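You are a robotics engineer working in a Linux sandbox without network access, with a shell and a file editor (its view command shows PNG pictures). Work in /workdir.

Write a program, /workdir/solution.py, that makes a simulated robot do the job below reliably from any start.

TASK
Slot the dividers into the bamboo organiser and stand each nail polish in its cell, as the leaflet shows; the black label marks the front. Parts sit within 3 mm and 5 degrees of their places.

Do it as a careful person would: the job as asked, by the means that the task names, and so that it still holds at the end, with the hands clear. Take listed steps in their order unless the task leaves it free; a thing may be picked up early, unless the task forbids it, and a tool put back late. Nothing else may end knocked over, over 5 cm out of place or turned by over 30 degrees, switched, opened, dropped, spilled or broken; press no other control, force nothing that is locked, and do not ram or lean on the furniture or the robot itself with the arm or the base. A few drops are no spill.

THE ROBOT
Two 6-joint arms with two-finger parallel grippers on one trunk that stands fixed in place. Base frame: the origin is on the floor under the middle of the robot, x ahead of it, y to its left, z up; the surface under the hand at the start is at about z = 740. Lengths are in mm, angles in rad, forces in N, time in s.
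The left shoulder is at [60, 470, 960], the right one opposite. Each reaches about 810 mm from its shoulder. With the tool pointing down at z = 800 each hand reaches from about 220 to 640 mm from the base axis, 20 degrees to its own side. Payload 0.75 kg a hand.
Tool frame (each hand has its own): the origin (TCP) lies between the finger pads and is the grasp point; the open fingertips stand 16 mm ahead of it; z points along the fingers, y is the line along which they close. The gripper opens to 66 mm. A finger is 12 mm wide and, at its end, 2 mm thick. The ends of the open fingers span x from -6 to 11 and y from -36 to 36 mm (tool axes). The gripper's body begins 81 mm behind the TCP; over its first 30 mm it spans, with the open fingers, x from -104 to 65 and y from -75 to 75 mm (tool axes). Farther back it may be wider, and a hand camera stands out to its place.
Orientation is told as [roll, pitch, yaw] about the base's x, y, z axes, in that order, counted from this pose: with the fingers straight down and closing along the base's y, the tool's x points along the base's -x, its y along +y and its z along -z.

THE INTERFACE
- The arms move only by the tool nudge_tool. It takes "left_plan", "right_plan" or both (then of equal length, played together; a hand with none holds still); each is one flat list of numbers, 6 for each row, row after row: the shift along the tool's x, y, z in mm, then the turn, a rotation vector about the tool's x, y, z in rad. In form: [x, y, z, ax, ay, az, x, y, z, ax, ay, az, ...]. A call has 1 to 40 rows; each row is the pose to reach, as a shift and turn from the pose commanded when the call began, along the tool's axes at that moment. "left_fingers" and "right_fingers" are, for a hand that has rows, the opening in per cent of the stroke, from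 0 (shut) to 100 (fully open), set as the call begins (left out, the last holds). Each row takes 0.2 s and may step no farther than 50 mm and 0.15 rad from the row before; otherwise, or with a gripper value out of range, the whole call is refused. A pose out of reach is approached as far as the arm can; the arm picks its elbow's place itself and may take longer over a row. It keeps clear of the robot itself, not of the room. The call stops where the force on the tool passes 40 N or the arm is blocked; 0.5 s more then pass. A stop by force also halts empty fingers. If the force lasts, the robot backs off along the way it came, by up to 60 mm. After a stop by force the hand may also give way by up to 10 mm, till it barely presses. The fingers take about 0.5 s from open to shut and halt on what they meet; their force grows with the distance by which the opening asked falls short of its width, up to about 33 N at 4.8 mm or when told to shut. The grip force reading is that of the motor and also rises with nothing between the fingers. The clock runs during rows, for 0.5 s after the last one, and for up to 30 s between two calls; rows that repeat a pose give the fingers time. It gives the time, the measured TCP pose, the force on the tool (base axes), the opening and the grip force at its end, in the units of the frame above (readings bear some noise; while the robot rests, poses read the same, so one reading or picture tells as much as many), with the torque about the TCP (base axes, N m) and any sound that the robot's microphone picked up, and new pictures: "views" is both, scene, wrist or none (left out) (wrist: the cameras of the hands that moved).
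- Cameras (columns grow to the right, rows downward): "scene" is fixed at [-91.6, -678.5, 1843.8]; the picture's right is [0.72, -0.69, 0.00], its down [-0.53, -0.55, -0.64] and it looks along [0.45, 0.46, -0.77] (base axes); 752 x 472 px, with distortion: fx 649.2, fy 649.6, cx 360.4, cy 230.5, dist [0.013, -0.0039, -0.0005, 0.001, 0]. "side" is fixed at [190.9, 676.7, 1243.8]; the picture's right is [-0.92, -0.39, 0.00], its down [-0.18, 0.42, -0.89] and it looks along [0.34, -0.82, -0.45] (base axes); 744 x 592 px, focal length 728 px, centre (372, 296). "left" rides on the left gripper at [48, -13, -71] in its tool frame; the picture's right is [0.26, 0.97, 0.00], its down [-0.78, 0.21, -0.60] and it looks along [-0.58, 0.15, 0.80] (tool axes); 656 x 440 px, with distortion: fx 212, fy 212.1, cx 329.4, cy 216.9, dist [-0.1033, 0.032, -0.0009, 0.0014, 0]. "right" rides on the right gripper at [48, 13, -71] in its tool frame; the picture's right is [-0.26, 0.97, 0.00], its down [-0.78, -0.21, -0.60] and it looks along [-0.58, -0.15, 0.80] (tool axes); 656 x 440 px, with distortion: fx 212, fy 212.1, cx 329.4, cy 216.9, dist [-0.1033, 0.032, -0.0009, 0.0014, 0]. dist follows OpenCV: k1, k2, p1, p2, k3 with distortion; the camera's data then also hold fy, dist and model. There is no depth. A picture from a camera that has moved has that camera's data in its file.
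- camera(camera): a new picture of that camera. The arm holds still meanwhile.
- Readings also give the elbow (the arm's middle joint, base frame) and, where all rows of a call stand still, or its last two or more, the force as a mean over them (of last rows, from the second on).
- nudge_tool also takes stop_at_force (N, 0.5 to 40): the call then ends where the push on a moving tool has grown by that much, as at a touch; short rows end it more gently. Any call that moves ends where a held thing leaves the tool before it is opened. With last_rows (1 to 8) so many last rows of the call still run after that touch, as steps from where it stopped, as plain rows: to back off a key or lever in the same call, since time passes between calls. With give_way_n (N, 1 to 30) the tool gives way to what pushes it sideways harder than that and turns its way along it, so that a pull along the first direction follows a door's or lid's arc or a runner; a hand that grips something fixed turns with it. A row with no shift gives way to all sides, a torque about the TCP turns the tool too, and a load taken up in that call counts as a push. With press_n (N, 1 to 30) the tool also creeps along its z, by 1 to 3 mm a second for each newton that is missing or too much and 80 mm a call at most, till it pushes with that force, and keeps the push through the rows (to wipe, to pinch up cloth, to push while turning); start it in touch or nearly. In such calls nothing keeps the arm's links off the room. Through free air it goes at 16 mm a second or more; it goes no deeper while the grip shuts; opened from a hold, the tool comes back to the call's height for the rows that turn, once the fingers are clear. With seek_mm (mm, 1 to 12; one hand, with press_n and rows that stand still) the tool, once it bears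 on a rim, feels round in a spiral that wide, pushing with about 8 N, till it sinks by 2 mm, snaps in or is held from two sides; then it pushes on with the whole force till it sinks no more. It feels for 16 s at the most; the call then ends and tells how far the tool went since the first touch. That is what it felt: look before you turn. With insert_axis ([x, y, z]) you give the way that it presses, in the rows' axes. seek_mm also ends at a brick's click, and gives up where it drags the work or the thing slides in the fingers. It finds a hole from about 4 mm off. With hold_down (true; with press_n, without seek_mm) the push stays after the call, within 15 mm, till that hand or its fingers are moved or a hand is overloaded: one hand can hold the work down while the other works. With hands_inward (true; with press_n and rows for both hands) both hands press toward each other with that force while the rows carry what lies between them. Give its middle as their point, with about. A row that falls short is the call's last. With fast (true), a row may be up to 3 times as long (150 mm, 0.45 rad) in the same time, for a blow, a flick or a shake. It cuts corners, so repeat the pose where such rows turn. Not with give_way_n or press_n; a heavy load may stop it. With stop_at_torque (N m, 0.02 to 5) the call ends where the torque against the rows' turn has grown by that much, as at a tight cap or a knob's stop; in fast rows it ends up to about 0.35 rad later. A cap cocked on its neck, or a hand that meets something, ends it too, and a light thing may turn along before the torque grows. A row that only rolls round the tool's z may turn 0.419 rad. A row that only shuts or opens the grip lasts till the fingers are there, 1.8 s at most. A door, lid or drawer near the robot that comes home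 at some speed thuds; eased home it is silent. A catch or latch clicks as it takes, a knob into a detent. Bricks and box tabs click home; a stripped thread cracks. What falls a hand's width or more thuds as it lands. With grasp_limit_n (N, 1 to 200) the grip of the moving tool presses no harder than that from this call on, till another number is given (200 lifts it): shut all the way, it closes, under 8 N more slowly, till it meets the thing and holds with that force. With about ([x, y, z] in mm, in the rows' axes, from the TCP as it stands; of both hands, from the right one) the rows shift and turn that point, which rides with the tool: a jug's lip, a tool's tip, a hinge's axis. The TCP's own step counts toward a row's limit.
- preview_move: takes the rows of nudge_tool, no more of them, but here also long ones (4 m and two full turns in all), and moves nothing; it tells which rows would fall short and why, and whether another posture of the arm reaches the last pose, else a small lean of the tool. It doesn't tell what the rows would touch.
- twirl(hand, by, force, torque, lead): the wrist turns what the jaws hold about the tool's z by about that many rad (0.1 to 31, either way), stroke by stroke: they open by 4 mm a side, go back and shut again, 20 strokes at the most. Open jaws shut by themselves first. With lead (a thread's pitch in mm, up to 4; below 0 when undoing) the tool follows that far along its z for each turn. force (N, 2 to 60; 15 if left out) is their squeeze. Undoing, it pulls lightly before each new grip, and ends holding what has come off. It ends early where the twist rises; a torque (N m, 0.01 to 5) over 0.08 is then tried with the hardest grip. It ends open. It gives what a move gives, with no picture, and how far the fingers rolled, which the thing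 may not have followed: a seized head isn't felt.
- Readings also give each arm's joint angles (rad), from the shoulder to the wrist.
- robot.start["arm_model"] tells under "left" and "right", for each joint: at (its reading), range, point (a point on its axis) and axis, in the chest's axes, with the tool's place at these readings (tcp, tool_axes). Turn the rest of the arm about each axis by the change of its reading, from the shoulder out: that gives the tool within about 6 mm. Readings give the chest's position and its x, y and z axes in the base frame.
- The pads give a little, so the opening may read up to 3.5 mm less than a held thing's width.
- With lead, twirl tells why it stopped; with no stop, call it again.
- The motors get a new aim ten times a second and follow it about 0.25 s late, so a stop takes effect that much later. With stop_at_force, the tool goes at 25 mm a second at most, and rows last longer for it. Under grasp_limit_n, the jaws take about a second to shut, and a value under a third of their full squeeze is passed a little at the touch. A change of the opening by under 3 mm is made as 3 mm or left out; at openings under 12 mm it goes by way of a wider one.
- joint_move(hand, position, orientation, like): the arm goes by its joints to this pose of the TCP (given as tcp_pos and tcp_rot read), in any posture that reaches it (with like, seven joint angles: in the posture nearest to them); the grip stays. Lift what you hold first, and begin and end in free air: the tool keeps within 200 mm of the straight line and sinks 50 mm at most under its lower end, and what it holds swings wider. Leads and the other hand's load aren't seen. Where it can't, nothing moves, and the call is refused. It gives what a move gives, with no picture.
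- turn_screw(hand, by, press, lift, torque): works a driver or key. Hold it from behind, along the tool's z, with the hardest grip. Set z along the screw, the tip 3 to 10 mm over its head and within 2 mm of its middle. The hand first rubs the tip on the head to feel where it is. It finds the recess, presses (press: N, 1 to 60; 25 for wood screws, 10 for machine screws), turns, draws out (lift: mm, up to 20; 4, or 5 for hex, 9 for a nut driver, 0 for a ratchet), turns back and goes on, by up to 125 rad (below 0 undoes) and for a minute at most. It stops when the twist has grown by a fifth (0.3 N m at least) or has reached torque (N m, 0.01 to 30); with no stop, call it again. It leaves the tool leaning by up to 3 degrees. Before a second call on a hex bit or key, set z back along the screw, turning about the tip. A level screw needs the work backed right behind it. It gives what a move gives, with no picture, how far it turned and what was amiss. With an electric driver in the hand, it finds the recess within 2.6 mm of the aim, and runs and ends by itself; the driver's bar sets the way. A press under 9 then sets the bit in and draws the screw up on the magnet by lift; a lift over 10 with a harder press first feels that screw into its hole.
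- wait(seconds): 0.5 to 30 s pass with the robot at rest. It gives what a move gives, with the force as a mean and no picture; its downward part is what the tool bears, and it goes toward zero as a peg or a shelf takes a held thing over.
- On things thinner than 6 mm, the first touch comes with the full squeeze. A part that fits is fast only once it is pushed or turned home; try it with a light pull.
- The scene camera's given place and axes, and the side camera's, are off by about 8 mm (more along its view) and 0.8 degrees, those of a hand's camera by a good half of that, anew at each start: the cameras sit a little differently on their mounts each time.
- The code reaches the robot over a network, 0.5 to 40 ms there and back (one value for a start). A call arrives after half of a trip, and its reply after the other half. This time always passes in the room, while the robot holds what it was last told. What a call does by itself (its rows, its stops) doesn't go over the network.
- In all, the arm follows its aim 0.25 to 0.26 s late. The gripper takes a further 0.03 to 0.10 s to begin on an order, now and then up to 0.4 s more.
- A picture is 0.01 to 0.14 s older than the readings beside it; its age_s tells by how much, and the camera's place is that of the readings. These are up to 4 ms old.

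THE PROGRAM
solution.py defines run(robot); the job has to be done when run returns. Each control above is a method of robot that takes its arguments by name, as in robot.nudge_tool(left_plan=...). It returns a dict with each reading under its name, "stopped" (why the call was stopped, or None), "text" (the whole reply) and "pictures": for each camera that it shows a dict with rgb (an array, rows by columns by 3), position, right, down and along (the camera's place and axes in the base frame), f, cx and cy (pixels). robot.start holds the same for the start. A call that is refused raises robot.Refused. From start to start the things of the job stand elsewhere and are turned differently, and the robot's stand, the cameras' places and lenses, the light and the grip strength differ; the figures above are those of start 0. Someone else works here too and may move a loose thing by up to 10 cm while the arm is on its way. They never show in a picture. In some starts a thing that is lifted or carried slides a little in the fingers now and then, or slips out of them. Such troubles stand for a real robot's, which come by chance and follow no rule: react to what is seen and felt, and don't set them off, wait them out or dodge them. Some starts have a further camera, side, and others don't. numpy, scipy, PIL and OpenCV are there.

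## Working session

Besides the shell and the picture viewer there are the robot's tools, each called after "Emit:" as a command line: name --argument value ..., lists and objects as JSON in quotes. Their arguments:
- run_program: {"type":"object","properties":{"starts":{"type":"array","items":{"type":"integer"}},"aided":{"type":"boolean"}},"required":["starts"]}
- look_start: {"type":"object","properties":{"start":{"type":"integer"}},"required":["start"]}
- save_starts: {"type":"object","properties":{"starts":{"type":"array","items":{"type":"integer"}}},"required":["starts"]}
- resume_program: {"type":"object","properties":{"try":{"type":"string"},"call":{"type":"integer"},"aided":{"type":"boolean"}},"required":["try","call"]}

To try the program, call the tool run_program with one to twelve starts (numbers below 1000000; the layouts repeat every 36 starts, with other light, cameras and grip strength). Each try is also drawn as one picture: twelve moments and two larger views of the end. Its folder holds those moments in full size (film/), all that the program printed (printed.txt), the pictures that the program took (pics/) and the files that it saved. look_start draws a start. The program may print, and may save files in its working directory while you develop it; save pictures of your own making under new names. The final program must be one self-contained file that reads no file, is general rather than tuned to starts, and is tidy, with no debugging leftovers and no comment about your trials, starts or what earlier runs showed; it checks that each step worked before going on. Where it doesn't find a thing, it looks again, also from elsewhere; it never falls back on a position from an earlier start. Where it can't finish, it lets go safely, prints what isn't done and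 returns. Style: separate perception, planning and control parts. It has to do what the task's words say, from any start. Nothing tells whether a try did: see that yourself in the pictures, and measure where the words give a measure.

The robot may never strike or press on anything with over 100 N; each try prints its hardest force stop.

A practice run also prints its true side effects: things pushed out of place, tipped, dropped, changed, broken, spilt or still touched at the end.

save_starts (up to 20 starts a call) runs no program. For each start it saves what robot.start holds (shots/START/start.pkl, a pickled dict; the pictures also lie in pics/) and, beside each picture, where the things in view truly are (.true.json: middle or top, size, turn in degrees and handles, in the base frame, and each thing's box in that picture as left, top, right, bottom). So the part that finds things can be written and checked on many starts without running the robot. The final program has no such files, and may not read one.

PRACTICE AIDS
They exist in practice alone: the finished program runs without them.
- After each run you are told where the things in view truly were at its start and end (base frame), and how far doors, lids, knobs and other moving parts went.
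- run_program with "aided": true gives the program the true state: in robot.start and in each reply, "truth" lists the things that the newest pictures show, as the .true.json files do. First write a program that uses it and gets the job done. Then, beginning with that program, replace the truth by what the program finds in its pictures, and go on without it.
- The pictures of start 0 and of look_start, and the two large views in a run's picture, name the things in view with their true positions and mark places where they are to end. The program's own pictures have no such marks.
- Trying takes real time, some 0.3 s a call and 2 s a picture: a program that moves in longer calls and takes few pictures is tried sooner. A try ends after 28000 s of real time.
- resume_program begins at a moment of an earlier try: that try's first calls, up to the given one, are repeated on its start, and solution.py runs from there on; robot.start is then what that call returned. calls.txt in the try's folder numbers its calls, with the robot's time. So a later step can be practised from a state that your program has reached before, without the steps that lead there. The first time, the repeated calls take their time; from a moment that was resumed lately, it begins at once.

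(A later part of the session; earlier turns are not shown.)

```bash
cd /workdir && cat src/00_head.py src/50_scene.py src/40_estimate.py
```

```text
"""Slots seven dividers into a bamboo organiser and stands seven nail polishes in their cells.

The hands' cameras find the organiser, the rack of dividers and the bottles. Edge models of these are fitted to
the pictures, and one Kalman filter turns the fits into the parts' poses and the soft arms' true poses. Both hands
slide the organiser within easy reach, the left hand puts the dividers in, the right hand the bottles, and both
slide it back. Each step is checked in pictures and tried again if it fails; dropped parts are looked for.
"""
# --------------------------------------------------------------------------------------------------
# Perception, part 3: what stands where. Things are frames in the estimate that have a shape.
# --------------------------------------------------------------------------------------------------

SIDES, REACH = ("left", "right"), 810.0
JOINT_OFFSETS = np.diag(np.array([0.025, 0.015, 0.015, 0.045, 0.025, 0.05]) ** 2)
WOBBLE = spread(0.7, 0.15)
UPRIGHT = 0.94
WAYS_UP = [turn_about(-Z * DIVIDER_HEIGHT / 2, X, angle) for angle in (0, np.pi)]
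GRID_STEPS = {"organiser": (PITCH * X, PITCH * Y), "rack": (LANE * Y, 2 * LANE * Y)}


def level_spread(shift, degrees):
    return spread((shift, shift, 0.2), (0.05, 0.05, degrees))


def pivot_spread(fingers, shift, degrees):
    """The covariance of a held thing that slides between the pads and pivots about them."""
    effect = adjoint(fingers @ pose(PAD_MIDDLE))
    return effect @ spread((shift, 0.1, shift), (0.3, degrees, 0.3)) @ effect.T


def divider_look(name, place):
    shape = DIVIDERS[DIVIDER_KINDS[name]]
    return shape if place[2, 2] > UPRIGHT else fallen_shape(shape, place[2, :3])


def toppled(last):
    """Poses, with covariances, of a divider that has come down from this pose on the rack's posts and toppled."""
    level = flat_pose(*apply(last, -Z * DIVIDER_HEIGHT / 2)[:2], TABLE + 22, yaw_of(last))
    for angle in np.radians([25, -25, 55, -55, 90, -90, 120, -120]):
        rolled = pose(rotation=turn(X, angle)) @ pose(Z * DIVIDER_HEIGHT / 2)
        effect = adjoint(inverse(rolled))
        yield level @ pose(-np.sign(angle) * 12 * Y) @ rolled, effect @ spread((8, 8, 3), (12, 1.5, 2)) @ effect.T


def pushed_aside(last):
    """Poses, with covariances, of a lying divider that has been pushed across its length from this pose."""
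    return [(last @ pose(Z * way), spread((10, 1.5, 8), (3, 4, 1))) for way in range(-45, 46, 15)]


def told_tool(reply, side):
    rotation = Rotation.from_euler("xyz", reply[f"{side}_tcp_rot"]).as_matrix()
    return pose(reply[f"{side}_tcp_pos"], rotation @ DOWNWARD)


def told_camera(picture):
    axes = np.array([picture["right"], picture["down"], picture["along"]]).T
    return pose(picture["position"], Rotation.from_matrix(axes).as_matrix())


class Scene(Estimate):
    def __init__(self, start):
        super().__init__()
        self.chains, self.casts, self.angles, self.opening, self.shapes, self.lost = {}, {}, {}, {}, {}, set()
        self.put("table", None, pose((0, 0, TABLE)), spread((0, 0, 2), 0.05))
        chest = pose(start["chest position"], np.array(start["chest axes"]).T)
        for side in SIDES:
            self.chains[side] = Chain(start["arm_model"][side], chest)
            self.put_arm(f"{side} arm", self.chains[side], JOINT_OFFSETS)
            self.put(f"{side} tool", f"{side} arm", np.eye(4), WOBBLE)
            self.put(f"{side} fingers", f"{side} tool", np.eye(4), spread(0.2, 0.15))
            mount = inverse(told_tool(start, side)) @ told_camera(start["pictures"][side])
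            self.put(f"{side} camera", f"{side} tool", mount, spread((3.5, 3.5, 6.5), 0.4))
            view = View(start["pictures"][side], f"{side} camera")
            view.mask_fingers(inverse(mount), start[f"{side}_gripper_width"])
            self.casts[side] = view.colour_cast()
        self.read(start)

    def read(self, reply):
        """Takes over the joints' and the grippers' readings."""
        for side in SIDES:
            angles = self.chains[side].refine(np.array(reply[f"{side}_joint angles"])[Chain.JOINTS], reply[f"{side}_tcp_pos"])
            travel = np.abs(angles - self.angles.get(side, angles)).max()
            if travel > 0.002:
                self.fade(f"{side} tool", 0.85 * np.exp(-travel / 0.3), WOBBLE)
            self.angles[side], self.opening[side] = angles, reply[f"{side}_gripper_width"]
            self.frames[f"{side} arm"].read(angles)

    def view(self, picture, side):
        """A hand camera's picture made ready for fitting; empty fingers in it tell how the camera sits on the hand."""
        view = View(picture, f"{side} camera", self.casts[side])
        if not self.held(side) and self.opening[side] > 15:
            fit = Fit(view, finger_shape(self.opening[side]), *self.predict(f"{side} fingers", view.camera), [])
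            if fit.share > 0.75:
                self.learn(f"{side} fingers", view.camera, fit)
        view.mask_fingers(self.pose(f"{side} tool", view.camera), self.opening[side])
        view.place = self.pose(view.camera)
        return view

    # What is where

    def knows(self, name):
        return name in self.frames and bool(self.members(name))

    def parent(self, name):
        return self.frames[name].parent

    def held(self, side):
        return next((name for name in self.shapes if self.parent(name) == f"{side} fingers"), None)

    def is_upright(self, name):
        return self.pose(name)[2, 2] > UPRIGHT

    def others(self, *names):
        """The things whose poses are known, but for these."""
        return [other for other in self.shapes if other not in names and other not in self.lost]

    def members(self, name):
        """The things whose edges are fitted together under this name."""
        carried = [other for other in SLOTS if other in self.shapes and self.parent(other) == name and self.is_upright(other)]
        return carried + [name] * (name in self.shapes)

    def shape(self, name):
        members = self.members(name)
        if members != [name]:
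            return joined([(self.shapes[member], self.pose(member, name)) for member in members])
        return divider_look(name, self.pose(name)) if name in SLOTS else self.shapes[name]

    def obstacles(self, but):
        """Points on all things that stand about, but for one."""
        return np.vstack([apply(self.pose(name), self.shapes[name].surface()) for name in self.others(but)]
                         + [apply(self.pose("rack"), RACK_POSTS)])

    def outline(self, name):
        """The rectangle that a thing covers on the table."""
        if name == "rack":
            return rectangle(self.pose(name), RACK_HALF)
        points = apply(self.pose(name), self.shapes[name].surface())[:, :2]
        return cv2.boxPoints(cv2.minAreaRect(points.astype(np.float32))).astype(float)

    def support(self, name, where):
        """What carries a thing at this pose along, if it moves."""
        for holder, half in (("organiser", ORGANISER_HALF), ("rack", RACK_HALF)) if name in PARTS else ():
            if holder in self.frames and (np.abs(apply(inverse(self.pose(holder)) @ where, middle_of(name))[:2]) < half).all():
                return holder
        return "table"

    def place(self, name, parent, where, covariance):
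        """Puts a thing at a pose in the base frame, to move with the parent from now on."""
        self.put(name, parent, inverse(self.pose(parent)) @ where, covariance)

    def lose(self, name):
        """Gives up a part's pose, but for where it was last."""
        self.place(name, "table", self.pose(name), spread(10, 3))
        self.lost.add(name)

    def pinch(self, side, name, covariance):
        """Hands a part over to shut fingers, which have centred it and, unless they hold its edges, turned it square."""
        local = self.pose(name, f"{side} fingers")
        if name in CELLS:
            pivot, across = Z * CAP_MIDDLE, unit(Y - local[:3, 2] * local[1, 2])
        elif self.opening[side] > DIVIDER_HEIGHT / 2:
            pivot, across, covariance = middle_of(name), Y, covariance + spread((0, 2, 0), (5, 0, 0))
        else:
            local = nearest_half_turn(local, pose(rotation=DOWNWARD))
            pivot, across = -Z * DIVIDER_HEIGHT, local[:3, 1] * np.sign(local[1, 1])
        local = turn_about(apply(local, pivot), unit(np.cross(across, Y)), np.arccos(min(across[1], 1))) @ local
        self.put(name, f"{side} fingers", shifted(local, -Y * apply(local, pivot)[1]), covariance)

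    # What the pictures show

    def fit(self, view, name):
        others = [(self.shapes[other], self.pose(other, view.camera)) for other in self.others(*self.members(name))]
        others += [(hand_shape(self.opening[side]), self.pose(f"{side} tool", view.camera))
                   for side in SIDES if view.camera != f"{side} camera"]
        guess, covariance = self.predict(name, view.camera)
        return Fit(view, self.shape(name), guess, 1.5 * covariance, others)

    def take_in(self, view, name, fit):
        self.learn(name, view.camera, fit)
        view.place = self.pose(view.camera)

    def track(self, view, name, confirmed=False):
        """Refines a thing's pose: True if it is seen there, False if it is not, None if it is out of view."""
        fit = self.fit(view, name)
        if fit.in_view < 15:
            return None
        fit = self._reconsider(view, name, fit, confirmed)
        if fit.share < 0.55:
            return False
        self.take_in(view, name, fit)
        return True

    def _reconsider(self, view, name, fit, confirmed=False):
        """A fallen divider may lie the other way up, and an unconfirmed grid be one step off. Gives the fit that stands."""
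        if name in SLOTS and self.pose(name)[2, 2] < 0.5:
            return self._best_rival(view, name, fit, WAYS_UP, spread(2, 1.5), 0.06)
        if name in GRID_STEPS and 0.55 <= fit.share < 0.8 and not confirmed:
            steps = [pose(way * step) for step in GRID_STEPS[name] for way in (-1, 1)]
            return self._best_rival(view, name, fit, steps, level_spread(12, 4), 0.1)
        return fit

    def _best_rival(self, view, name, fit, changes, covariance, lead):
        """Fits a thing afresh at some changes of its pose, and moves it to one whose share leads by so much."""
        local, best = self.frames[name].local, max(fit.share, 0.64)
        for change in changes:
            before = dict(self.frames), self.covariance.copy()
            self.put(name, self.parent(name), local @ change, covariance)
            fresh = self.fit(view, name)
            if fresh.share > best + lead and fresh.count > max(fit.count, 60):
                fit = fresh
            else:
                self.frames, self.covariance = before
            best = max(best, fresh.share)
        return fit

    def locate(self, views, name):
        """Like track, for several pictures, the widest first; but the organiser and the rack are also searched for."""
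        seen = []
        for view in views:
            seen.append(self.track(view, name, True in seen))
        if True in seen or False not in seen:
            return True in seen or None
        return name not in PARTS and any(self.find(view, name) for view in views)

    def find(self, view, name, suspected=()):
        """Searches a picture for a thing and puts it at the guess that fits best; if none does, all stays as it was."""
        new, before = not self.knows(name), (dict(self.frames), dict(self.shapes), self.covariance.copy())
        if new:
            self._introduce(name)
        best = None
        for where, covariance in [*self._guesses(view, name, new), *suspected]:
            self.place(name, self.support(name, where), where, covariance)
            fit = self.fit(view, name)
            if fit.share > 0.6 and fit.count >= (15 if name in CELLS else 30 if name in SLOTS else 80):
                best = max(best or (0,), (fit.count * fit.share, where, covariance, fit), key=lambda option: option[0])
        if best is None:
            self.frames, self.shapes, self.covariance = before
            return False
        _, where, covariance, fit = best
        slack = 0 if name in SLOTS else spread((60, 60, 0), (0, 0, 0 if name in CELLS else 20))
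        self.place(name, self.support(name, where), where, covariance + slack * (where[2, 2] > 0.999))
        self.take_in(view, name, fit if name in PARTS else self._reconsider(view, name, fit))
        self.lost.discard(name)
        return True

    def _introduce(self, name):
        self.put(name, "table", np.eye(4), np.zeros((6, 6)))
        if name == "rack":
            for divider, kind in DIVIDER_KINDS.items():
                self.put(divider, "rack", RACK_PLACES[divider], spread((0.7, 0.4, 0.2), (0.5, 0.1, 0.2)))
                self.shapes[divider] = DIVIDERS[kind]
        else:
            self.shapes[name] = BottleShape(name) if name in CELLS else ORGANISER

    def _guesses(self, view, name, new):
        """Poses, with covariances, at which a thing may stand upright: a divider does so in its lane or its slot."""
        if name in SLOTS:
            return [(self.pose("rack") @ RACK_PLACES[name], spread((12, 0.7, 1), (1, 1, 0.5))),
                    (self.pose("organiser") @ SLOTS[name], spread((2, 1.5, 10), (1, 4, 0.7)))]
        if name in CELLS:
            taken = [self.pose(other) for other in self.others(name) if other in CELLS]
            raised = [] if new else propose_bottles(view, name, RIM)
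            on_top = [where for where in raised if self.support(name, where) == "organiser"]
            return [(where, spread((10, 10, 2), (0.3, 0.3, 0))) for where in propose_bottles(view, name, TRAY_FLOOR) + on_top
                    if all(distance(where, other, 0) > 28 for other in taken)
                    and np.linalg.norm((where[:3, 3] - self.chains["right"].shoulder)[:2]) < REACH]
        last = self.pose(name)
        return [(nearest_half_turn(where, last), level_spread(14, 5)) for where in propose_wood(view, self.shape(name))
                if new or name == "organiser" or distance(where, last, 0) < 140]

    def _variants(self, name, where):
        """Poses, with covariances, that a rough pose of a part may stand for: also quite upright or quite flat."""
        if where is None:
            return []
        middle = apply(where, middle_of(name))
        if name in CELLS:
            upright = pose(middle - middle_of(name)), spread((5, 5, 3), (0.3, 0.3, 0))
            return [upright] * int(where[2, 2] > 0.9) + [(where, spread(4, (7, 7, 0)))]
        variants = [(where, spread((7, 3, 3), (9, 1.5, 1.5)))]
        height = TABLE + DIVIDER_THICKNESS / 2 + RIM * (self.support(name, where) == "organiser")
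        if abs(where[2, 1]) > 0.8 and abs(middle[2] - height) < 15:
            flat = pose((*middle[:2], height), turn(Z, yaw_of(where)) @ turn(X, np.pi / 2)) @ pose(-middle_of(name))
            variants.append((flat, spread((8, 1, 6), (1, 2.5, 0.5))))
        return [(place @ way_up, covariance) for place, covariance in variants for way_up in WAYS_UP]

    def _agreement(self, views, name, where, covariance):
        """Refines a guess at a divider by several pictures: the edge points that then fit, their share, and the pose."""
        trial, fits = Estimate(), {}
        trial.put(name, None, where, covariance)
        for view in views:
            trial.put(view, None, view.place, WOBBLE)
        for view in views * 2:
            others = [(self.shapes[other], inverse(view.place) @ self.pose(other)) for other in self.others(name)]
            fits[view] = Fit(view, divider_look(name, trial.pose(name)), *trial.predict(name, view), others)
            if fits[view].share > 0.55:
                trial.learn(name, view, fits[view])
        count = sum(fit.count for fit in fits.values())
        return count, count / (1 + sum(fit.in_view for fit in fits.values())), trial.pose(name)

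    def suspect(self, views, name, last, radius):
        """Poses, with covariances, in which by pictures from several sides a lost part may stand or lie."""
        shape, tint = self.shapes[name], name if name in CELLS else "bamboo"
        known = np.vstack([apply(self.pose(other), self.shapes[other].filling(3.0)) for other in self.others(name)])
        guesses = self._variants(name, propose_dropped(views, shape, tint, known, apply(last, middle_of(name)), radius))
        if name in CELLS:
            return guesses
        solid, best = cKDTree(known), (80, None)
        for guess in [*guesses, *(pushed_aside(last) if abs(last[2, 1]) > 0.9 else toppled(last))]:
            count, share, where = self._agreement(views, name, *guess)
            if share > 0.65 and (solid.query(apply(where, shape.filling(5.0)))[0] < 2.5).mean() < 0.2:
                best = max(best, (count * share ** 2, where), key=lambda option: option[0])
        return guesses if best[1] is None else [(best[1], spread((2, 1.5, 1.5), (3, 0.7, 0.7)))]

    def label_side(self, view):
        """1 if by this picture the label is on the organiser's front wall, -1 if on its back wall; 0 if it cannot tell."""
        place = self.pose("organiser", view.camera)
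        eye = inverse(place)[:3, 3]
        side = -int(np.sign(eye[0]))
        wall = -side * ORGANISER_HALF[0] * X
        pixels = view.project(apply(place, [[wall + (0, way * y, z) for way in (-1, 1) for y in stretch for z in (24, 30, 36)]
                                            for stretch in ((4, 11, 18), (48, 56, 64))]))
        if -side * unit(eye - wall)[0] < 0.2 or not view.is_free(pixels).all():
            return 0
        middle, beside = np.median(view.sample(pixels) @ (1, 0, -1), axis=1)
        return 0 if beside < 10 else side if middle < 0.5 * beside else -side
# --------------------------------------------------------------------------------------------------
# Perception, part 2: one Kalman filter over the arms' errors, the cameras' mounts and the parts' poses.
# --------------------------------------------------------------------------------------------------

class Frame:
    """A pose within a parent frame, with six error terms: a twist along its own axes."""

    def __init__(self, parent, local, terms):
        self.parent, self.local, self.terms = parent, local, terms

    def effect(self, place):
        return adjoint(place)

    def correct(self, error):
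        self.local = self.local @ twist_pose(error)


class ArmFrame(Frame):
    """The end of an arm, whose six error terms are offsets of the joints' readings."""

    def __init__(self, chain, terms):
        super().__init__(None, np.eye(4), terms)
        self.chain, self.offsets = chain, np.zeros(6)

    def read(self, angles):
        self.angles = angles
        self.local, self.twists = self.chain.forward(angles + self.offsets)

    def effect(self, place):
        return self.twists

    def correct(self, error):
        self.offsets = self.offsets + error
        self.read(self.angles)


class Estimate:
    """A tree of named frames with the joint covariance of their errors."""

    def __init__(self):
        self.frames, self.covariance = {}, np.zeros((0, 0))

    def _terms(self, name, covariance):
        if name in self.frames:
            terms = self.frames[name].terms
        else:
            terms = slice(len(self.covariance), len(self.covariance) + 6)
            self.covariance = np.pad(self.covariance, (0, 6))
        self.covariance[terms], self.covariance[:, terms] = 0, 0
        self.covariance[terms, terms] = covariance
        return terms

    def put(self, name, parent, local, covariance):
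        self.frames[name] = Frame(parent, local, self._terms(name, covariance))

    def put_arm(self, name, chain, covariance):
        self.frames[name] = ArmFrame(chain, self._terms(name, covariance))

    def loosen(self, name, covariance):
        terms = self.frames[name].terms
        self.covariance[terms, terms] += covariance

    def fade(self, name, keep, covariance):
        """Lets a frame's error relax toward zero with this covariance, keeping a part of it."""
        frame = self.frames[name]
        frame.local = twist_pose(pose_twist(frame.local) * keep)
        self.covariance[frame.terms] *= keep
        self.covariance[:, frame.terms] *= keep
        self.loosen(name, covariance * (1 - keep ** 2))

    def _locate(self, name):
        if name is None:
            return np.eye(4), np.zeros((6, len(self.covariance)))
        frame = self.frames[name]
        place, jacobian = self._locate(frame.parent)
        place = place @ frame.local
        jacobian[:, frame.terms] += frame.effect(place)
        return place, jacobian

    def relation(self, name, within):
        """A frame's pose within another, and how the error terms move it there."""
        (place, jacobian), (base, base_jacobian) = self._locate(name), self._locate(within)
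        return inverse(base) @ place, adjoint(inverse(base)) @ (jacobian - base_jacobian)

    def pose(self, name, within=None):
        return self.relation(name, within)[0]

    def predict(self, name, within):
        place, jacobian = self.relation(name, within)
        return place, jacobian @ self.covariance @ jacobian.T

    def learn(self, name, within, fit):
        total = np.zeros(len(self.covariance))
        for _ in range(3):
            place, jacobian = self.relation(name, within)
            effect = fit.matrix @ jacobian
            gain = np.linalg.solve(effect @ self.covariance @ effect.T + np.eye(6), effect @ self.covariance).T
            error = gain @ (fit.target - fit.matrix @ pose_twist(place @ inverse(fit.pose)) + effect @ total)
            for frame in self.frames.values():
                frame.correct((error - total)[frame.terms])
            total = error
        self.covariance -= gain @ effect @ self.covariance
        self.covariance = (self.covariance + self.covariance.T) / 2
```

```bash
cd /workdir && cat src/70_control.py; cat dev/hooks.py
```

```text
# --------------------------------------------------------------------------------------------------
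# Control, part 1: moving the soft arms. A joint rests short of its aim by a lag that depends on the
# way it last moved; the lags are learnt on the go and put into the rows.
# --------------------------------------------------------------------------------------------------

class Trouble(Exception):
    """A step that did not work."""


class Arm:
    SAG = np.array([0, 8, 3, 0, 0, 0]) / 1000
    FRICTION = np.array([2, 16, 6, 2, 3, 2.5]) / 1000
    LEAST_STEP = 0.0012

    def __init__(self, side, scene):
        self.side, self.scene, self.chain = side, scene, scene.chains[side]
        self.lag = {1: self.SAG - self.FRICTION, -1: self.SAG + self.FRICTION}
        self.way = np.zeros(6)
        self.in_step = False
        self.aim = self.angles - self.SAG

    @property
    def angles(self):
        return self.scene.angles[self.side]

    @property
    def tool(self):
        return self.scene.pose(f"{self.side} tool")

    @property
    def flipped(self):
        """Whether the wrist has rolled over into its other, cramped posture."""
        return abs(self.angles[3]) > 1.9

    def solve(self, goal, near=None):
        """The joint readings at which the tool truly is at the goal, or None."""
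        offsets = self.scene.frames[f"{self.side} arm"].offsets
        end = goal @ inverse(self.scene.frames[f"{self.side} tool"].local)
        angles = self.chain.solve(end, (self.angles if near is None else near) + offsets)
        return None if angles is None else angles - offsets

    def course(self, goals):
        """Joint readings for a series of tool poses, bridging those that are out of reach or would roll the wrist over."""
        course, last, wrung = [self.angles], self.angles, False
        for goal in goals:
            angles = self.solve(goal, last)
            if angles is not None and abs(angles[3]) > 1.7 and not self.flipped:
                angles, wrung = self.solve(goal, Chain.mirrored(angles)), True
            course.append(np.full(6, np.nan) if angles is None else angles)
            last = last if angles is None else angles
        if angles is None:
            raise Trouble(f"the {self.side} hand cannot reach {np.round(goals[-1][:3, 3])}")
        course, rows = np.array(course), np.arange(len(course))
        course[1:-1][wrung & (np.abs(course[1:-1, 3]) > 0.7), 3:] = np.nan
        return np.array([np.interp(rows[1:], rows[np.isfinite(joint)], joint[np.isfinite(joint)]) for joint in course.T]).T

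    @property
    def slack_aim(self):
        return self.angles - (self.lag[1] + self.lag[-1]) / 2

    def eased(self, goal, point):
        """The goal, leant slightly about a point so that the stiff joints need not move the wrist in or out."""
        now, then = (apply(place, self.chain.wrist) - self.chain.shoulder for place in (self.tool, goal))
        lean = (np.hypot(*now[:2]) - np.hypot(*then[:2])) / (then + self.chain.shoulder - point)[2]
        leant = turn_about(point, unit(np.cross(Z, then)), np.clip(lean, -0.018, 0.018)) @ goal
        return leant if self.chain.overreach(leant) < 2 else goal

    def swung(self, goal, anchor, point, shift):
        """The goal, turned by the wrist alone about an anchor so that a point moves sideways, to the anchor's left."""
        axis = unit(apply(goal, self.chain.wrist) - anchor)
        return turn_about(anchor, axis, shift / np.linalg.norm(np.cross(axis, point - anchor))) @ goal

    def aims(self, course):
        """The aims that make the joints follow a course. A joint with no way to go only stops pressing."""
        held, self.way, aims = self.angles.copy(), np.zeros(6), []
        self.began = held.copy()
        resting = np.clip(held - self.aim, self.lag[1], self.lag[-1])
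        for angles in course:
            moves = np.abs(angles - held) > self.LEAST_STEP
            self.way = np.where(moves, np.sign(angles - held), self.way)
            held = np.where(moves | ((angles - held) * self.way > 0), angles, held)
            aims.append(held - np.where(self.way > 0, self.lag[1], np.where(self.way < 0, self.lag[-1], resting)))
        return aims

    def rows(self, aims):
        """The rows of one call, which count from the pose aimed at so far."""
        start = inverse(self.chain.forward(self.aim)[0])
        self.aim = aims[-1]
        return [float(value) for aim in aims for value in pose_twist(start @ self.chain.forward(aim)[0])]

    def step_size(self, first, second):
        """How many rows a change of aim needs at the least."""
        step = gap(self.chain.forward(first)[0], self.chain.forward(second)[0])
        return max(np.linalg.norm(step[:3]) / 45, np.linalg.norm(step[3:]) / 0.13, np.abs(second - first).max() / 0.2)

    def learn_lags(self):
        lags = self.angles - self.aim
        stuck = (self.angles - self.began) * self.way < 0.002
        for joint in np.flatnonzero(self.way):
            way = int(self.way[joint])
            surprise = np.clip(lags[joint] - self.lag[way][joint], -0.02, 0.02)
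            if not stuck[joint]:
                self.lag[way][joint] += 0.7 * surprise
                self.lag[-way][joint] += 0.2 * surprise
            elif surprise * way < 0:
                self.lag[way][joint] += surprise
        middle = (self.lag[1] + self.lag[-1]) / 2
        friction = np.clip(middle - self.lag[1], 0.0005, 2.5 * self.FRICTION)
        self.lag = {1: middle - friction, -1: middle + friction}


class Body:
    """Both arms, their grippers and the cameras. A move that is stopped, or loses its load, raises Trouble."""

    def __init__(self, robot, scene):
        self.robot, self.scene = robot, scene
        self.arms = {side: Arm(side, scene) for side in SIDES}
        self.shut = dict.fromkeys(SIDES, False)

    def tool(self, side):
        return self.arms[side].tool

    def _call(self, control, sides, **arguments):
        before = dict(self.scene.opening)
        reply = control(**arguments)
        self.scene.read(reply)
        stopped = reply["stopped"] or ("a pose was out of reach" if "out of reach" in reply["text"] else None)
        for side in sides if stopped else ():
            self.arms[side].aim, self.arms[side].in_step = self.arms[side].slack_aim, False
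        for side in SIDES:
            name = self.scene.held(side)
            if name and self.scene.opening[side] < before[side] / 3:
                self.scene.lose(name)
                raise Trouble(f"{title(name)} slipped out of the fingers")
        if stopped:
            raise Trouble(stopped)

    def draw_back(self, side):
        """Raises a hand and draws it in by shoulder and elbow alone, which any posture allows."""
        angles = self.arms[side].angles
        self.play({side: [np.r_[angles[0], 0.1, 1.5, np.clip(angles[3:], -2.9, 2.9)]] * 2})

    def get_in_step(self, side):
        """Goes by the joints to where the hand is, which tells exactly what the arm aims at, and rights its wrist."""
        arm = self.arms[side]
        arm.aim, arm.in_step = arm.slack_aim, True
        place = arm.chain.forward(arm.aim)[0]
        if arm.flipped:
            arm.aim = Chain.mirrored(arm.aim)
        try:
            self._call(self.robot.joint_move, [side], hand=side, position=place[:3, 3].tolist(),
                       orientation=Rotation.from_matrix(place[:3, :3] @ DOWNWARD).as_euler("xyz").tolist(),
                       like=np.insert(arm.aim, 2, 0).tolist())
        except self.robot.Refused:
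            arm.aim, arm.in_step = arm.slack_aim, False

    def play(self, aims, openings=None):
        """Plays aims for one or both arms, in as many rows and calls as they need."""
        rows, options = {side: [] for side in aims}, {}
        last = {side: self.arms[side].aim for side in aims}
        for row in zip(*aims.values()):
            count = int(max(self.arms[side].step_size(last[side], aim) for side, aim in zip(aims, row))) + 1
            for side, aim in zip(aims, row):
                rows[side] += [last[side] + (aim - last[side]) * (i + 1) / count for i in range(count)]
                last[side] = aim
        for side, opening in (openings or {}).items():
            options[f"{side}_fingers"], self.shut[side] = float(min(100 * opening / FULL_OPENING, 100)), bool(opening == 0)
        for first in range(0, len(next(iter(rows.values()))), 40):
            before = {side: self.arms[side].aim for side in aims}
            plans = {f"{side}_plan": self.arms[side].rows(rows[side][first:first + 40]) for side in aims}
            try:
                self._call(self.robot.nudge_tool, aims, **plans, **options)
            except self.robot.Refused as refusal:
                for side in aims:
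                    self.arms[side].aim = before[side]
                raise Trouble(f"a move was refused: {refusal}") from refusal

    def follow(self, goals, free=True, openings=None, rest=1):
        """Takes the tools through series of poses, one a row. Lags are learnt where nothing is touched."""
        courses = {side: self.arms[side].course(poses) for side, poses in goals.items()}
        aims = {side: self.arms[side].aims(course) for side, course in courses.items()}
        self.play({side: rows + rows[-1:] * rest for side, rows in aims.items()}, openings)
        for side in goals if free else ():
            if self.arms[side].flipped:
                raise Trouble(f"the {side} wrist has rolled over")
            self.arms[side].learn_lags()

    def move(self, goals, step=30.0, **options):
        """Moves the tools in straight lines, through a list of poses or to one, at up to step mm a row."""
        poses = {}
        for side, goal in goals.items():
            corners = [self.tool(side)] + (goal if isinstance(goal, list) else [goal])
            lines = [self.arms[side].chain.line(start, end, step) for start, end in zip(corners, corners[1:])]
            poses[side] = list(itertools.chain(*lines))
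        longest = max(map(len, poses.values()))
        self.follow({side: rows + rows[-1:] * (longest - len(rows)) for side, rows in poses.items()}, **options)

    def descend(self, goals, heights, tip=(0, 0, 0), step=10.0):
        """Brings a point of the tool down to these heights over its goal in turn, each step mending the last."""
        for height in heights:
            stops = {side: backed(goal, height) for side, goal in goals.items()}
            self.move({side: self.arms[side].eased(stop, apply(stop, tip)) for side, stop in stops.items()}, step=step)

    def fingers(self, openings):
        """Opens or shuts grippers with the arms at rest."""
        aims = {side: self.arms[side].aims([self.arms[side].angles] * 4) for side in openings}
        self.play(aims, openings)

    def look(self, cameras):
        pictures = [self.robot.camera(camera=camera)["pictures"][camera] for camera in cameras]
        return [self.scene.view(picture, camera) for picture, camera in zip(pictures, cameras)]
# ---- development hooks (not part of the final program)
import pickle as _pk, os as _os, copy as _copy, time as _time, traceback as _tb
np.set_printoptions(precision=2,suppress=True,linewidth=200)
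import json as _json, builtins as _b
_OPT=_json.load(open('/workdir/dev/opts.json'))
_out=open('dbg.txt','w')
def print(*a,**k): _b.print(*a,file=_out,flush=True,**k)
_S=dict(n=0,log=[],looks=[],fits=[],truth=None,moves=[])
class _Robot:
    def __init__(s,r): s.r=r; s.start=r.start; s.Refused=r.Refused; _S['reply']=r.start
    def __getattr__(s,k):
        f=getattr(s.r,k)
        def g(**kw):
            o=f(**kw); _S['n']+=1
            _S['log'].append((k,kw,{a:b for a,b in o.items() if a!='pictures'}))
            if 'time' in o: _S['reply']=o
            if o.get('truth'): _S['truth']=o['truth']
            if 'out of reach' in o['text'] or 'thud' in o['text'] or 'sound' in o['text'] or 'heard' in o['text']: print('[%d] !!'%_S['n'],k,o['stopped'],[l for l in o['text'].split('\n') if not l.startswith(('left_','right_','chest','time'))and 'joints allow' not in l])
            return o
        return g
def _versus(names):
    sc=_S.get('scene'); T=_S['truth']; org=[t for t in T or [] if 'organiser' in t['name']]
    if not org or not sc.knows('organiser'): return ''
    O=flat_pose(*org[0]['centre'][:2],740,np.radians(org[0]['yaw']+90)); out=''
    for n in dict.fromkeys(names):
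        if n in('organiser','rack') or not sc.knows(n) or n in sc.lost or (sc.parent(n) in('table','rack') and sc.is_upright(n)): continue
        e=apply(sc.pose(n,'organiser'),Z*(39 if n in CELLS else -20)); w=apply(O,e)
        t=min([t for t in T if ('bottle' in t['name'])==(n in CELLS)],key=lambda t:np.linalg.norm(t['centre']-w))
        out+='| %s true-est %s tilt %s'%(n[:3]+n[-1],(t['centre']-w).round(1),t['tilt'])
    return out
def _flush():
    if _S['fits']:
        v=_S['fits'][0][0]; im=cv2.resize(v.rgb[:,:,::-1].astype(np.uint8),None,fx=1.5,fy=1.5,interpolation=cv2.INTER_CUBIC); txt=''
        for _,name,f in _S['fits']:
            txt+=' %s %.2f/%d s%.1f'%(name[:3]+name[-1],f.share,f.in_view,getattr(f,'surprise',-1))
            for p,g in zip(getattr(f,'pixels',[]),getattr(f,'good',[])): cv2.circle(im,tuple(int(round(16*c)) for c in (p+.5)*1.5-.5),14,(255,0,0) if g else (0,0,255),-1,cv2.LINE_AA,4)
        cv2.putText(im,'%d'%v.n+txt[:110],(5,im.shape[0]-8),0,0.55,(0,255,255),1,cv2.LINE_AA); cv2.imwrite('d%03d.jpg'%v.n,im,[1,88])
        print('   [%d] %s:%s'%(v.n,v.camera[:5],txt[:150]),_versus([n for _,n,f in _S['fits']]))
    _S['fits']=[]
_fit=Scene.fit
def _fit2(self,view,name):
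    f=_fit(self,view,name)
    if _S['fits'] and _S['fits'][0][0] is not view: _flush()
    _S['fits'].append((view,name,f)); return f
Scene.fit=_fit2
_look=Body.look
def _look2(self,cameras):
    _flush(); vs=_look(self,cameras); _S['scene']=self.scene
    sc=_copy.copy(self.scene); sc.frames={k:_copy.copy(f) for k,f in sc.frames.items()}; sc.covariance=sc.covariance.copy()
    for k in ('angles','opening','shapes'): setattr(sc,k,dict(getattr(sc,k)))
    for i,v in enumerate(vs):
        v.n=_S['n']-len(vs)+1+i
        _S['looks'].append((v.n,cameras[i],{k:(dict(vars(f),chain=None),type(f).__name__) for k,f in sc.frames.items()},sc.covariance.astype(np.float32),sc.angles,sc.opening,list(sc.shapes),set(sc.lost)))
    return vs
Body.look=_look2
_follow=Body.follow
def _follow2(self,goals,free=True,**kw):
    _flush(); n0=_S['n']; want={s:self.arms[s].solve(g[-1]) if len(g)<6 else self.arms[s].course(g)[-1] for s,g in goals.items()}; q0={s:self.arms[s].angles for s in goals}
    r=_follow(self,goals,free,**kw)
    for s,g in goals.items():
        a=self.arms[s]; _S['moves'].append((_S['n'],s,free,q0[s],want[s],a.angles,a.aim,a.way,gap(g[-1],a.tool)))
    return r
Body.follow=_follow2
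_mis=Job.misfit
def _mis2(self,name,slot):
    import sys as _s
    _flush(); m=_mis(self,name,slot); print('      %-11s along %.1f side %s up %s F %s'%(_s._getframe(1).f_code.co_name,m[0,0],m[1].round(1),m[2].round(1),_S['reply']['left_ft_force'])); return m
Job.misfit=_mis2
_err=Job.error
def _err2(self,c):
    import sys as _s
    _flush(); m=_err(self,c)
    if m<20: print('      error %s %.1f'%(c,m),(self.scene.pose(c,'organiser')[:3,3]-PARTS[c][:3,3]).round(1))
    return m
Job.error=_err2
def _desc(p): return '%s z-axis %s x-axis %s'%(p[:3,3].round(),p[:3,2].round(2),p[:3,0].round(2))
_pg=plan_grip
def plan_grip(scene,chain,name,failed):
    g=_pg(scene,chain,name,failed); _flush()
    print('      grip',name,_desc(scene.pose(name)),None if g is None else 'open %.0f width %.0f crowd %.0f held %s tilt %.0f'%(g.opening,g.width,crowding(g,scene.obstacles(name)),(inverse(scene.pose(name))@g.tool)[:3,3].round(),np.degrees(tilt_of(inverse(scene.pose(name))@g.tool)))); return g
_pr=plan_rest
def plan_rest(scene,side,outlines,tried):
    r=_pr(scene,side,outlines,tried); _flush(); print('      rest',None if r is None else _desc(r)); return r
_su=Scene.suspect
def _su2(self,views,name,near,radius):
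    r=_su(self,views,name,near,radius); _flush(); print('      suspect',len(r),_desc(r[0][0]) if r else ''); return r
Scene.suspect=_su2
def _dropper(method):
    f=getattr(Job,method)
    def g(self,name,*a):
        d=_OPT.get('drop',{}).get(name)
        if d:
            frame,x,y,z,yaw,tilt,roll=d.pop(0); side=hand_for(name)
            base=np.eye(4) if frame=='base' else self.scene.pose(frame)
            T=base@pose((x,y,z),turn(Z,np.radians(yaw))@turn(X,np.radians(roll)))@tool_pose((0,0,0),0,np.radians(tilt))
            self.travel({side:shifted(T,Z*30),other_hand(side):lookout_pose(other_hand(side),*LOOKOUTS[-1])},clear=120); self.body.move({side:T})
            print('[%d] INJECTED DROP'%_S['n']); self.body.fingers({side:66}); self.lift([side],70); self.body.fingers({side:0})
        return f(self,name,*a)
    setattr(Job,method,g)
_dropper('hover'); _dropper('put_bottle')
_tk=Job.take
_rng=np.random.default_rng(int(_time.time()*1000)%100000); _slipped=set()
def _tk2(self,name):
    _tk(self,name); sl=_OPT.get('slip'); side=hand_for(name)
    if sl and name not in _slipped:
        _slipped.add(name); h=_rng.uniform(sl[0],sl[1]); T=self.raised(side,self.body.tool(side),h)
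        T=T@twist_pose(np.r_[_rng.normal(0,sl[2],2),0,_rng.normal(0,0.012*sl[2],3)])
        self.body.move({side:T},step=15,free=False); print('[%d] INJECTED DROP %s h=%.0f'%(_S['n'],name,h))
        self.body.fingers({side:self.scene.opening[side]+9}); self.lift([side],25); self.body.fingers({side:0})
Job.take=_tk2
_at=Job.attempt
def _at2(self,step,*a,**k):
    try: return _at(self,step,*a,**k)
    except Trouble:
        if 'go on' not in _OPT or not a or not isinstance(a[0],str): raise
        print('[%d] GAVE UP Error'%_S['n'],a[0]); _OPT['only']=[n for n in _OPT.get('only',PARTS) if n!=a[0]]
        for s in SIDES:
            if self.scene.held(s): self.body.fingers({s:66}); self.scene.lose(self.scene.held(s))
Job.attempt=_at2
_ins=Job.inspect
Job.inspect=lambda self,names:_ins(self,[n for n in names if n in _OPT.get('only',PARTS)])
_pa=Job.put_all
def _pa2(self,step,names,last=False):
    names=[n for n in names if n in _OPT.get('only',PARTS)]
    if names: return _pa(self,step,names,last and 'only' not in _OPT)
Job.put_all=_pa2
def _ti(self,*a): Exception.__init__(self,*a); _flush(); print('[%d] TROUBLE'%_S['n'],*a)
Trouble.__init__=_ti
def _wrap(name):
    f=getattr(Job,name)
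    def g(self,*a,**k):
        _flush(); print('[%d] t=%.0f %s'%(_S['n'],_S['reply']['time'],name),*[x for x in a if isinstance(x,str) or isinstance(x,list) and len(x)<4])
        _S[name]=_S.get(name,0)+1
        if _S[name]>_OPT.get(name,99): raise SystemError('dev stop')
        sh=_OPT.get('shift',{}).pop(' '.join([name]+[x for x in a if isinstance(x,str)]),None)
        if sh:
            sc=self.scene
            for w in ([c for c in CELLS if sc.parent(c)=='table'] if sh[0]=='tray' else [sh[0]]):
                P=sc.pose(w); P=shifted(P@pose(rotation=turn(Z,np.radians(sh[3]))),(sh[1],sh[2],0)); sc.frames[w].local=inverse(sc.pose(sc.parent(w)))@P
            print('[%d] INJECTED SHIFT'%_S['n'],sh)
        try: return f(self,*a,**k)
        finally: _flush()
    setattr(Job,name,g)
for _n in ('survey','slide','set_down','push_home','take','hover','put_bottle','search','seek','inspect','withdraw'):
    if hasattr(Job,_n): _wrap(_n)
_run=run
def run(robot):
    global _OPT
    if isinstance(_OPT,list):
        _k=int(open('/workdir/dev/counter').read()); open('/workdir/dev/counter','w').write(str(_k+1)); _OPT=_OPT[_k%len(_OPT)]
    print('OPT',_OPT); t=_time.time(); c=_time.process_time()
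    try: _run(_Robot(robot))
    except Exception: print(_tb.format_exc())
    _flush(); print('calls',_S['n'],'looks',len(_S['looks']),'real %.0f cpu %.0f'%(_time.time()-t,_time.process_time()-c))
    _b.print(''.join(l[:110].rstrip()+'\n' for l in open('dbg.txt').readlines() if ('TROUBLE' in l or 'INJECT' in l) and 'slip' not in _OPT or 'Error' in l or l.startswith(('calls','Stopped','The ')))[-1200:])
    _pk.dump(dict(start={k:v for k,v in robot.start.items() if k!='pictures'},log=_S['log'],looks=_S['looks'],moves=_S['moves']),open('log.pkl','wb'))
```

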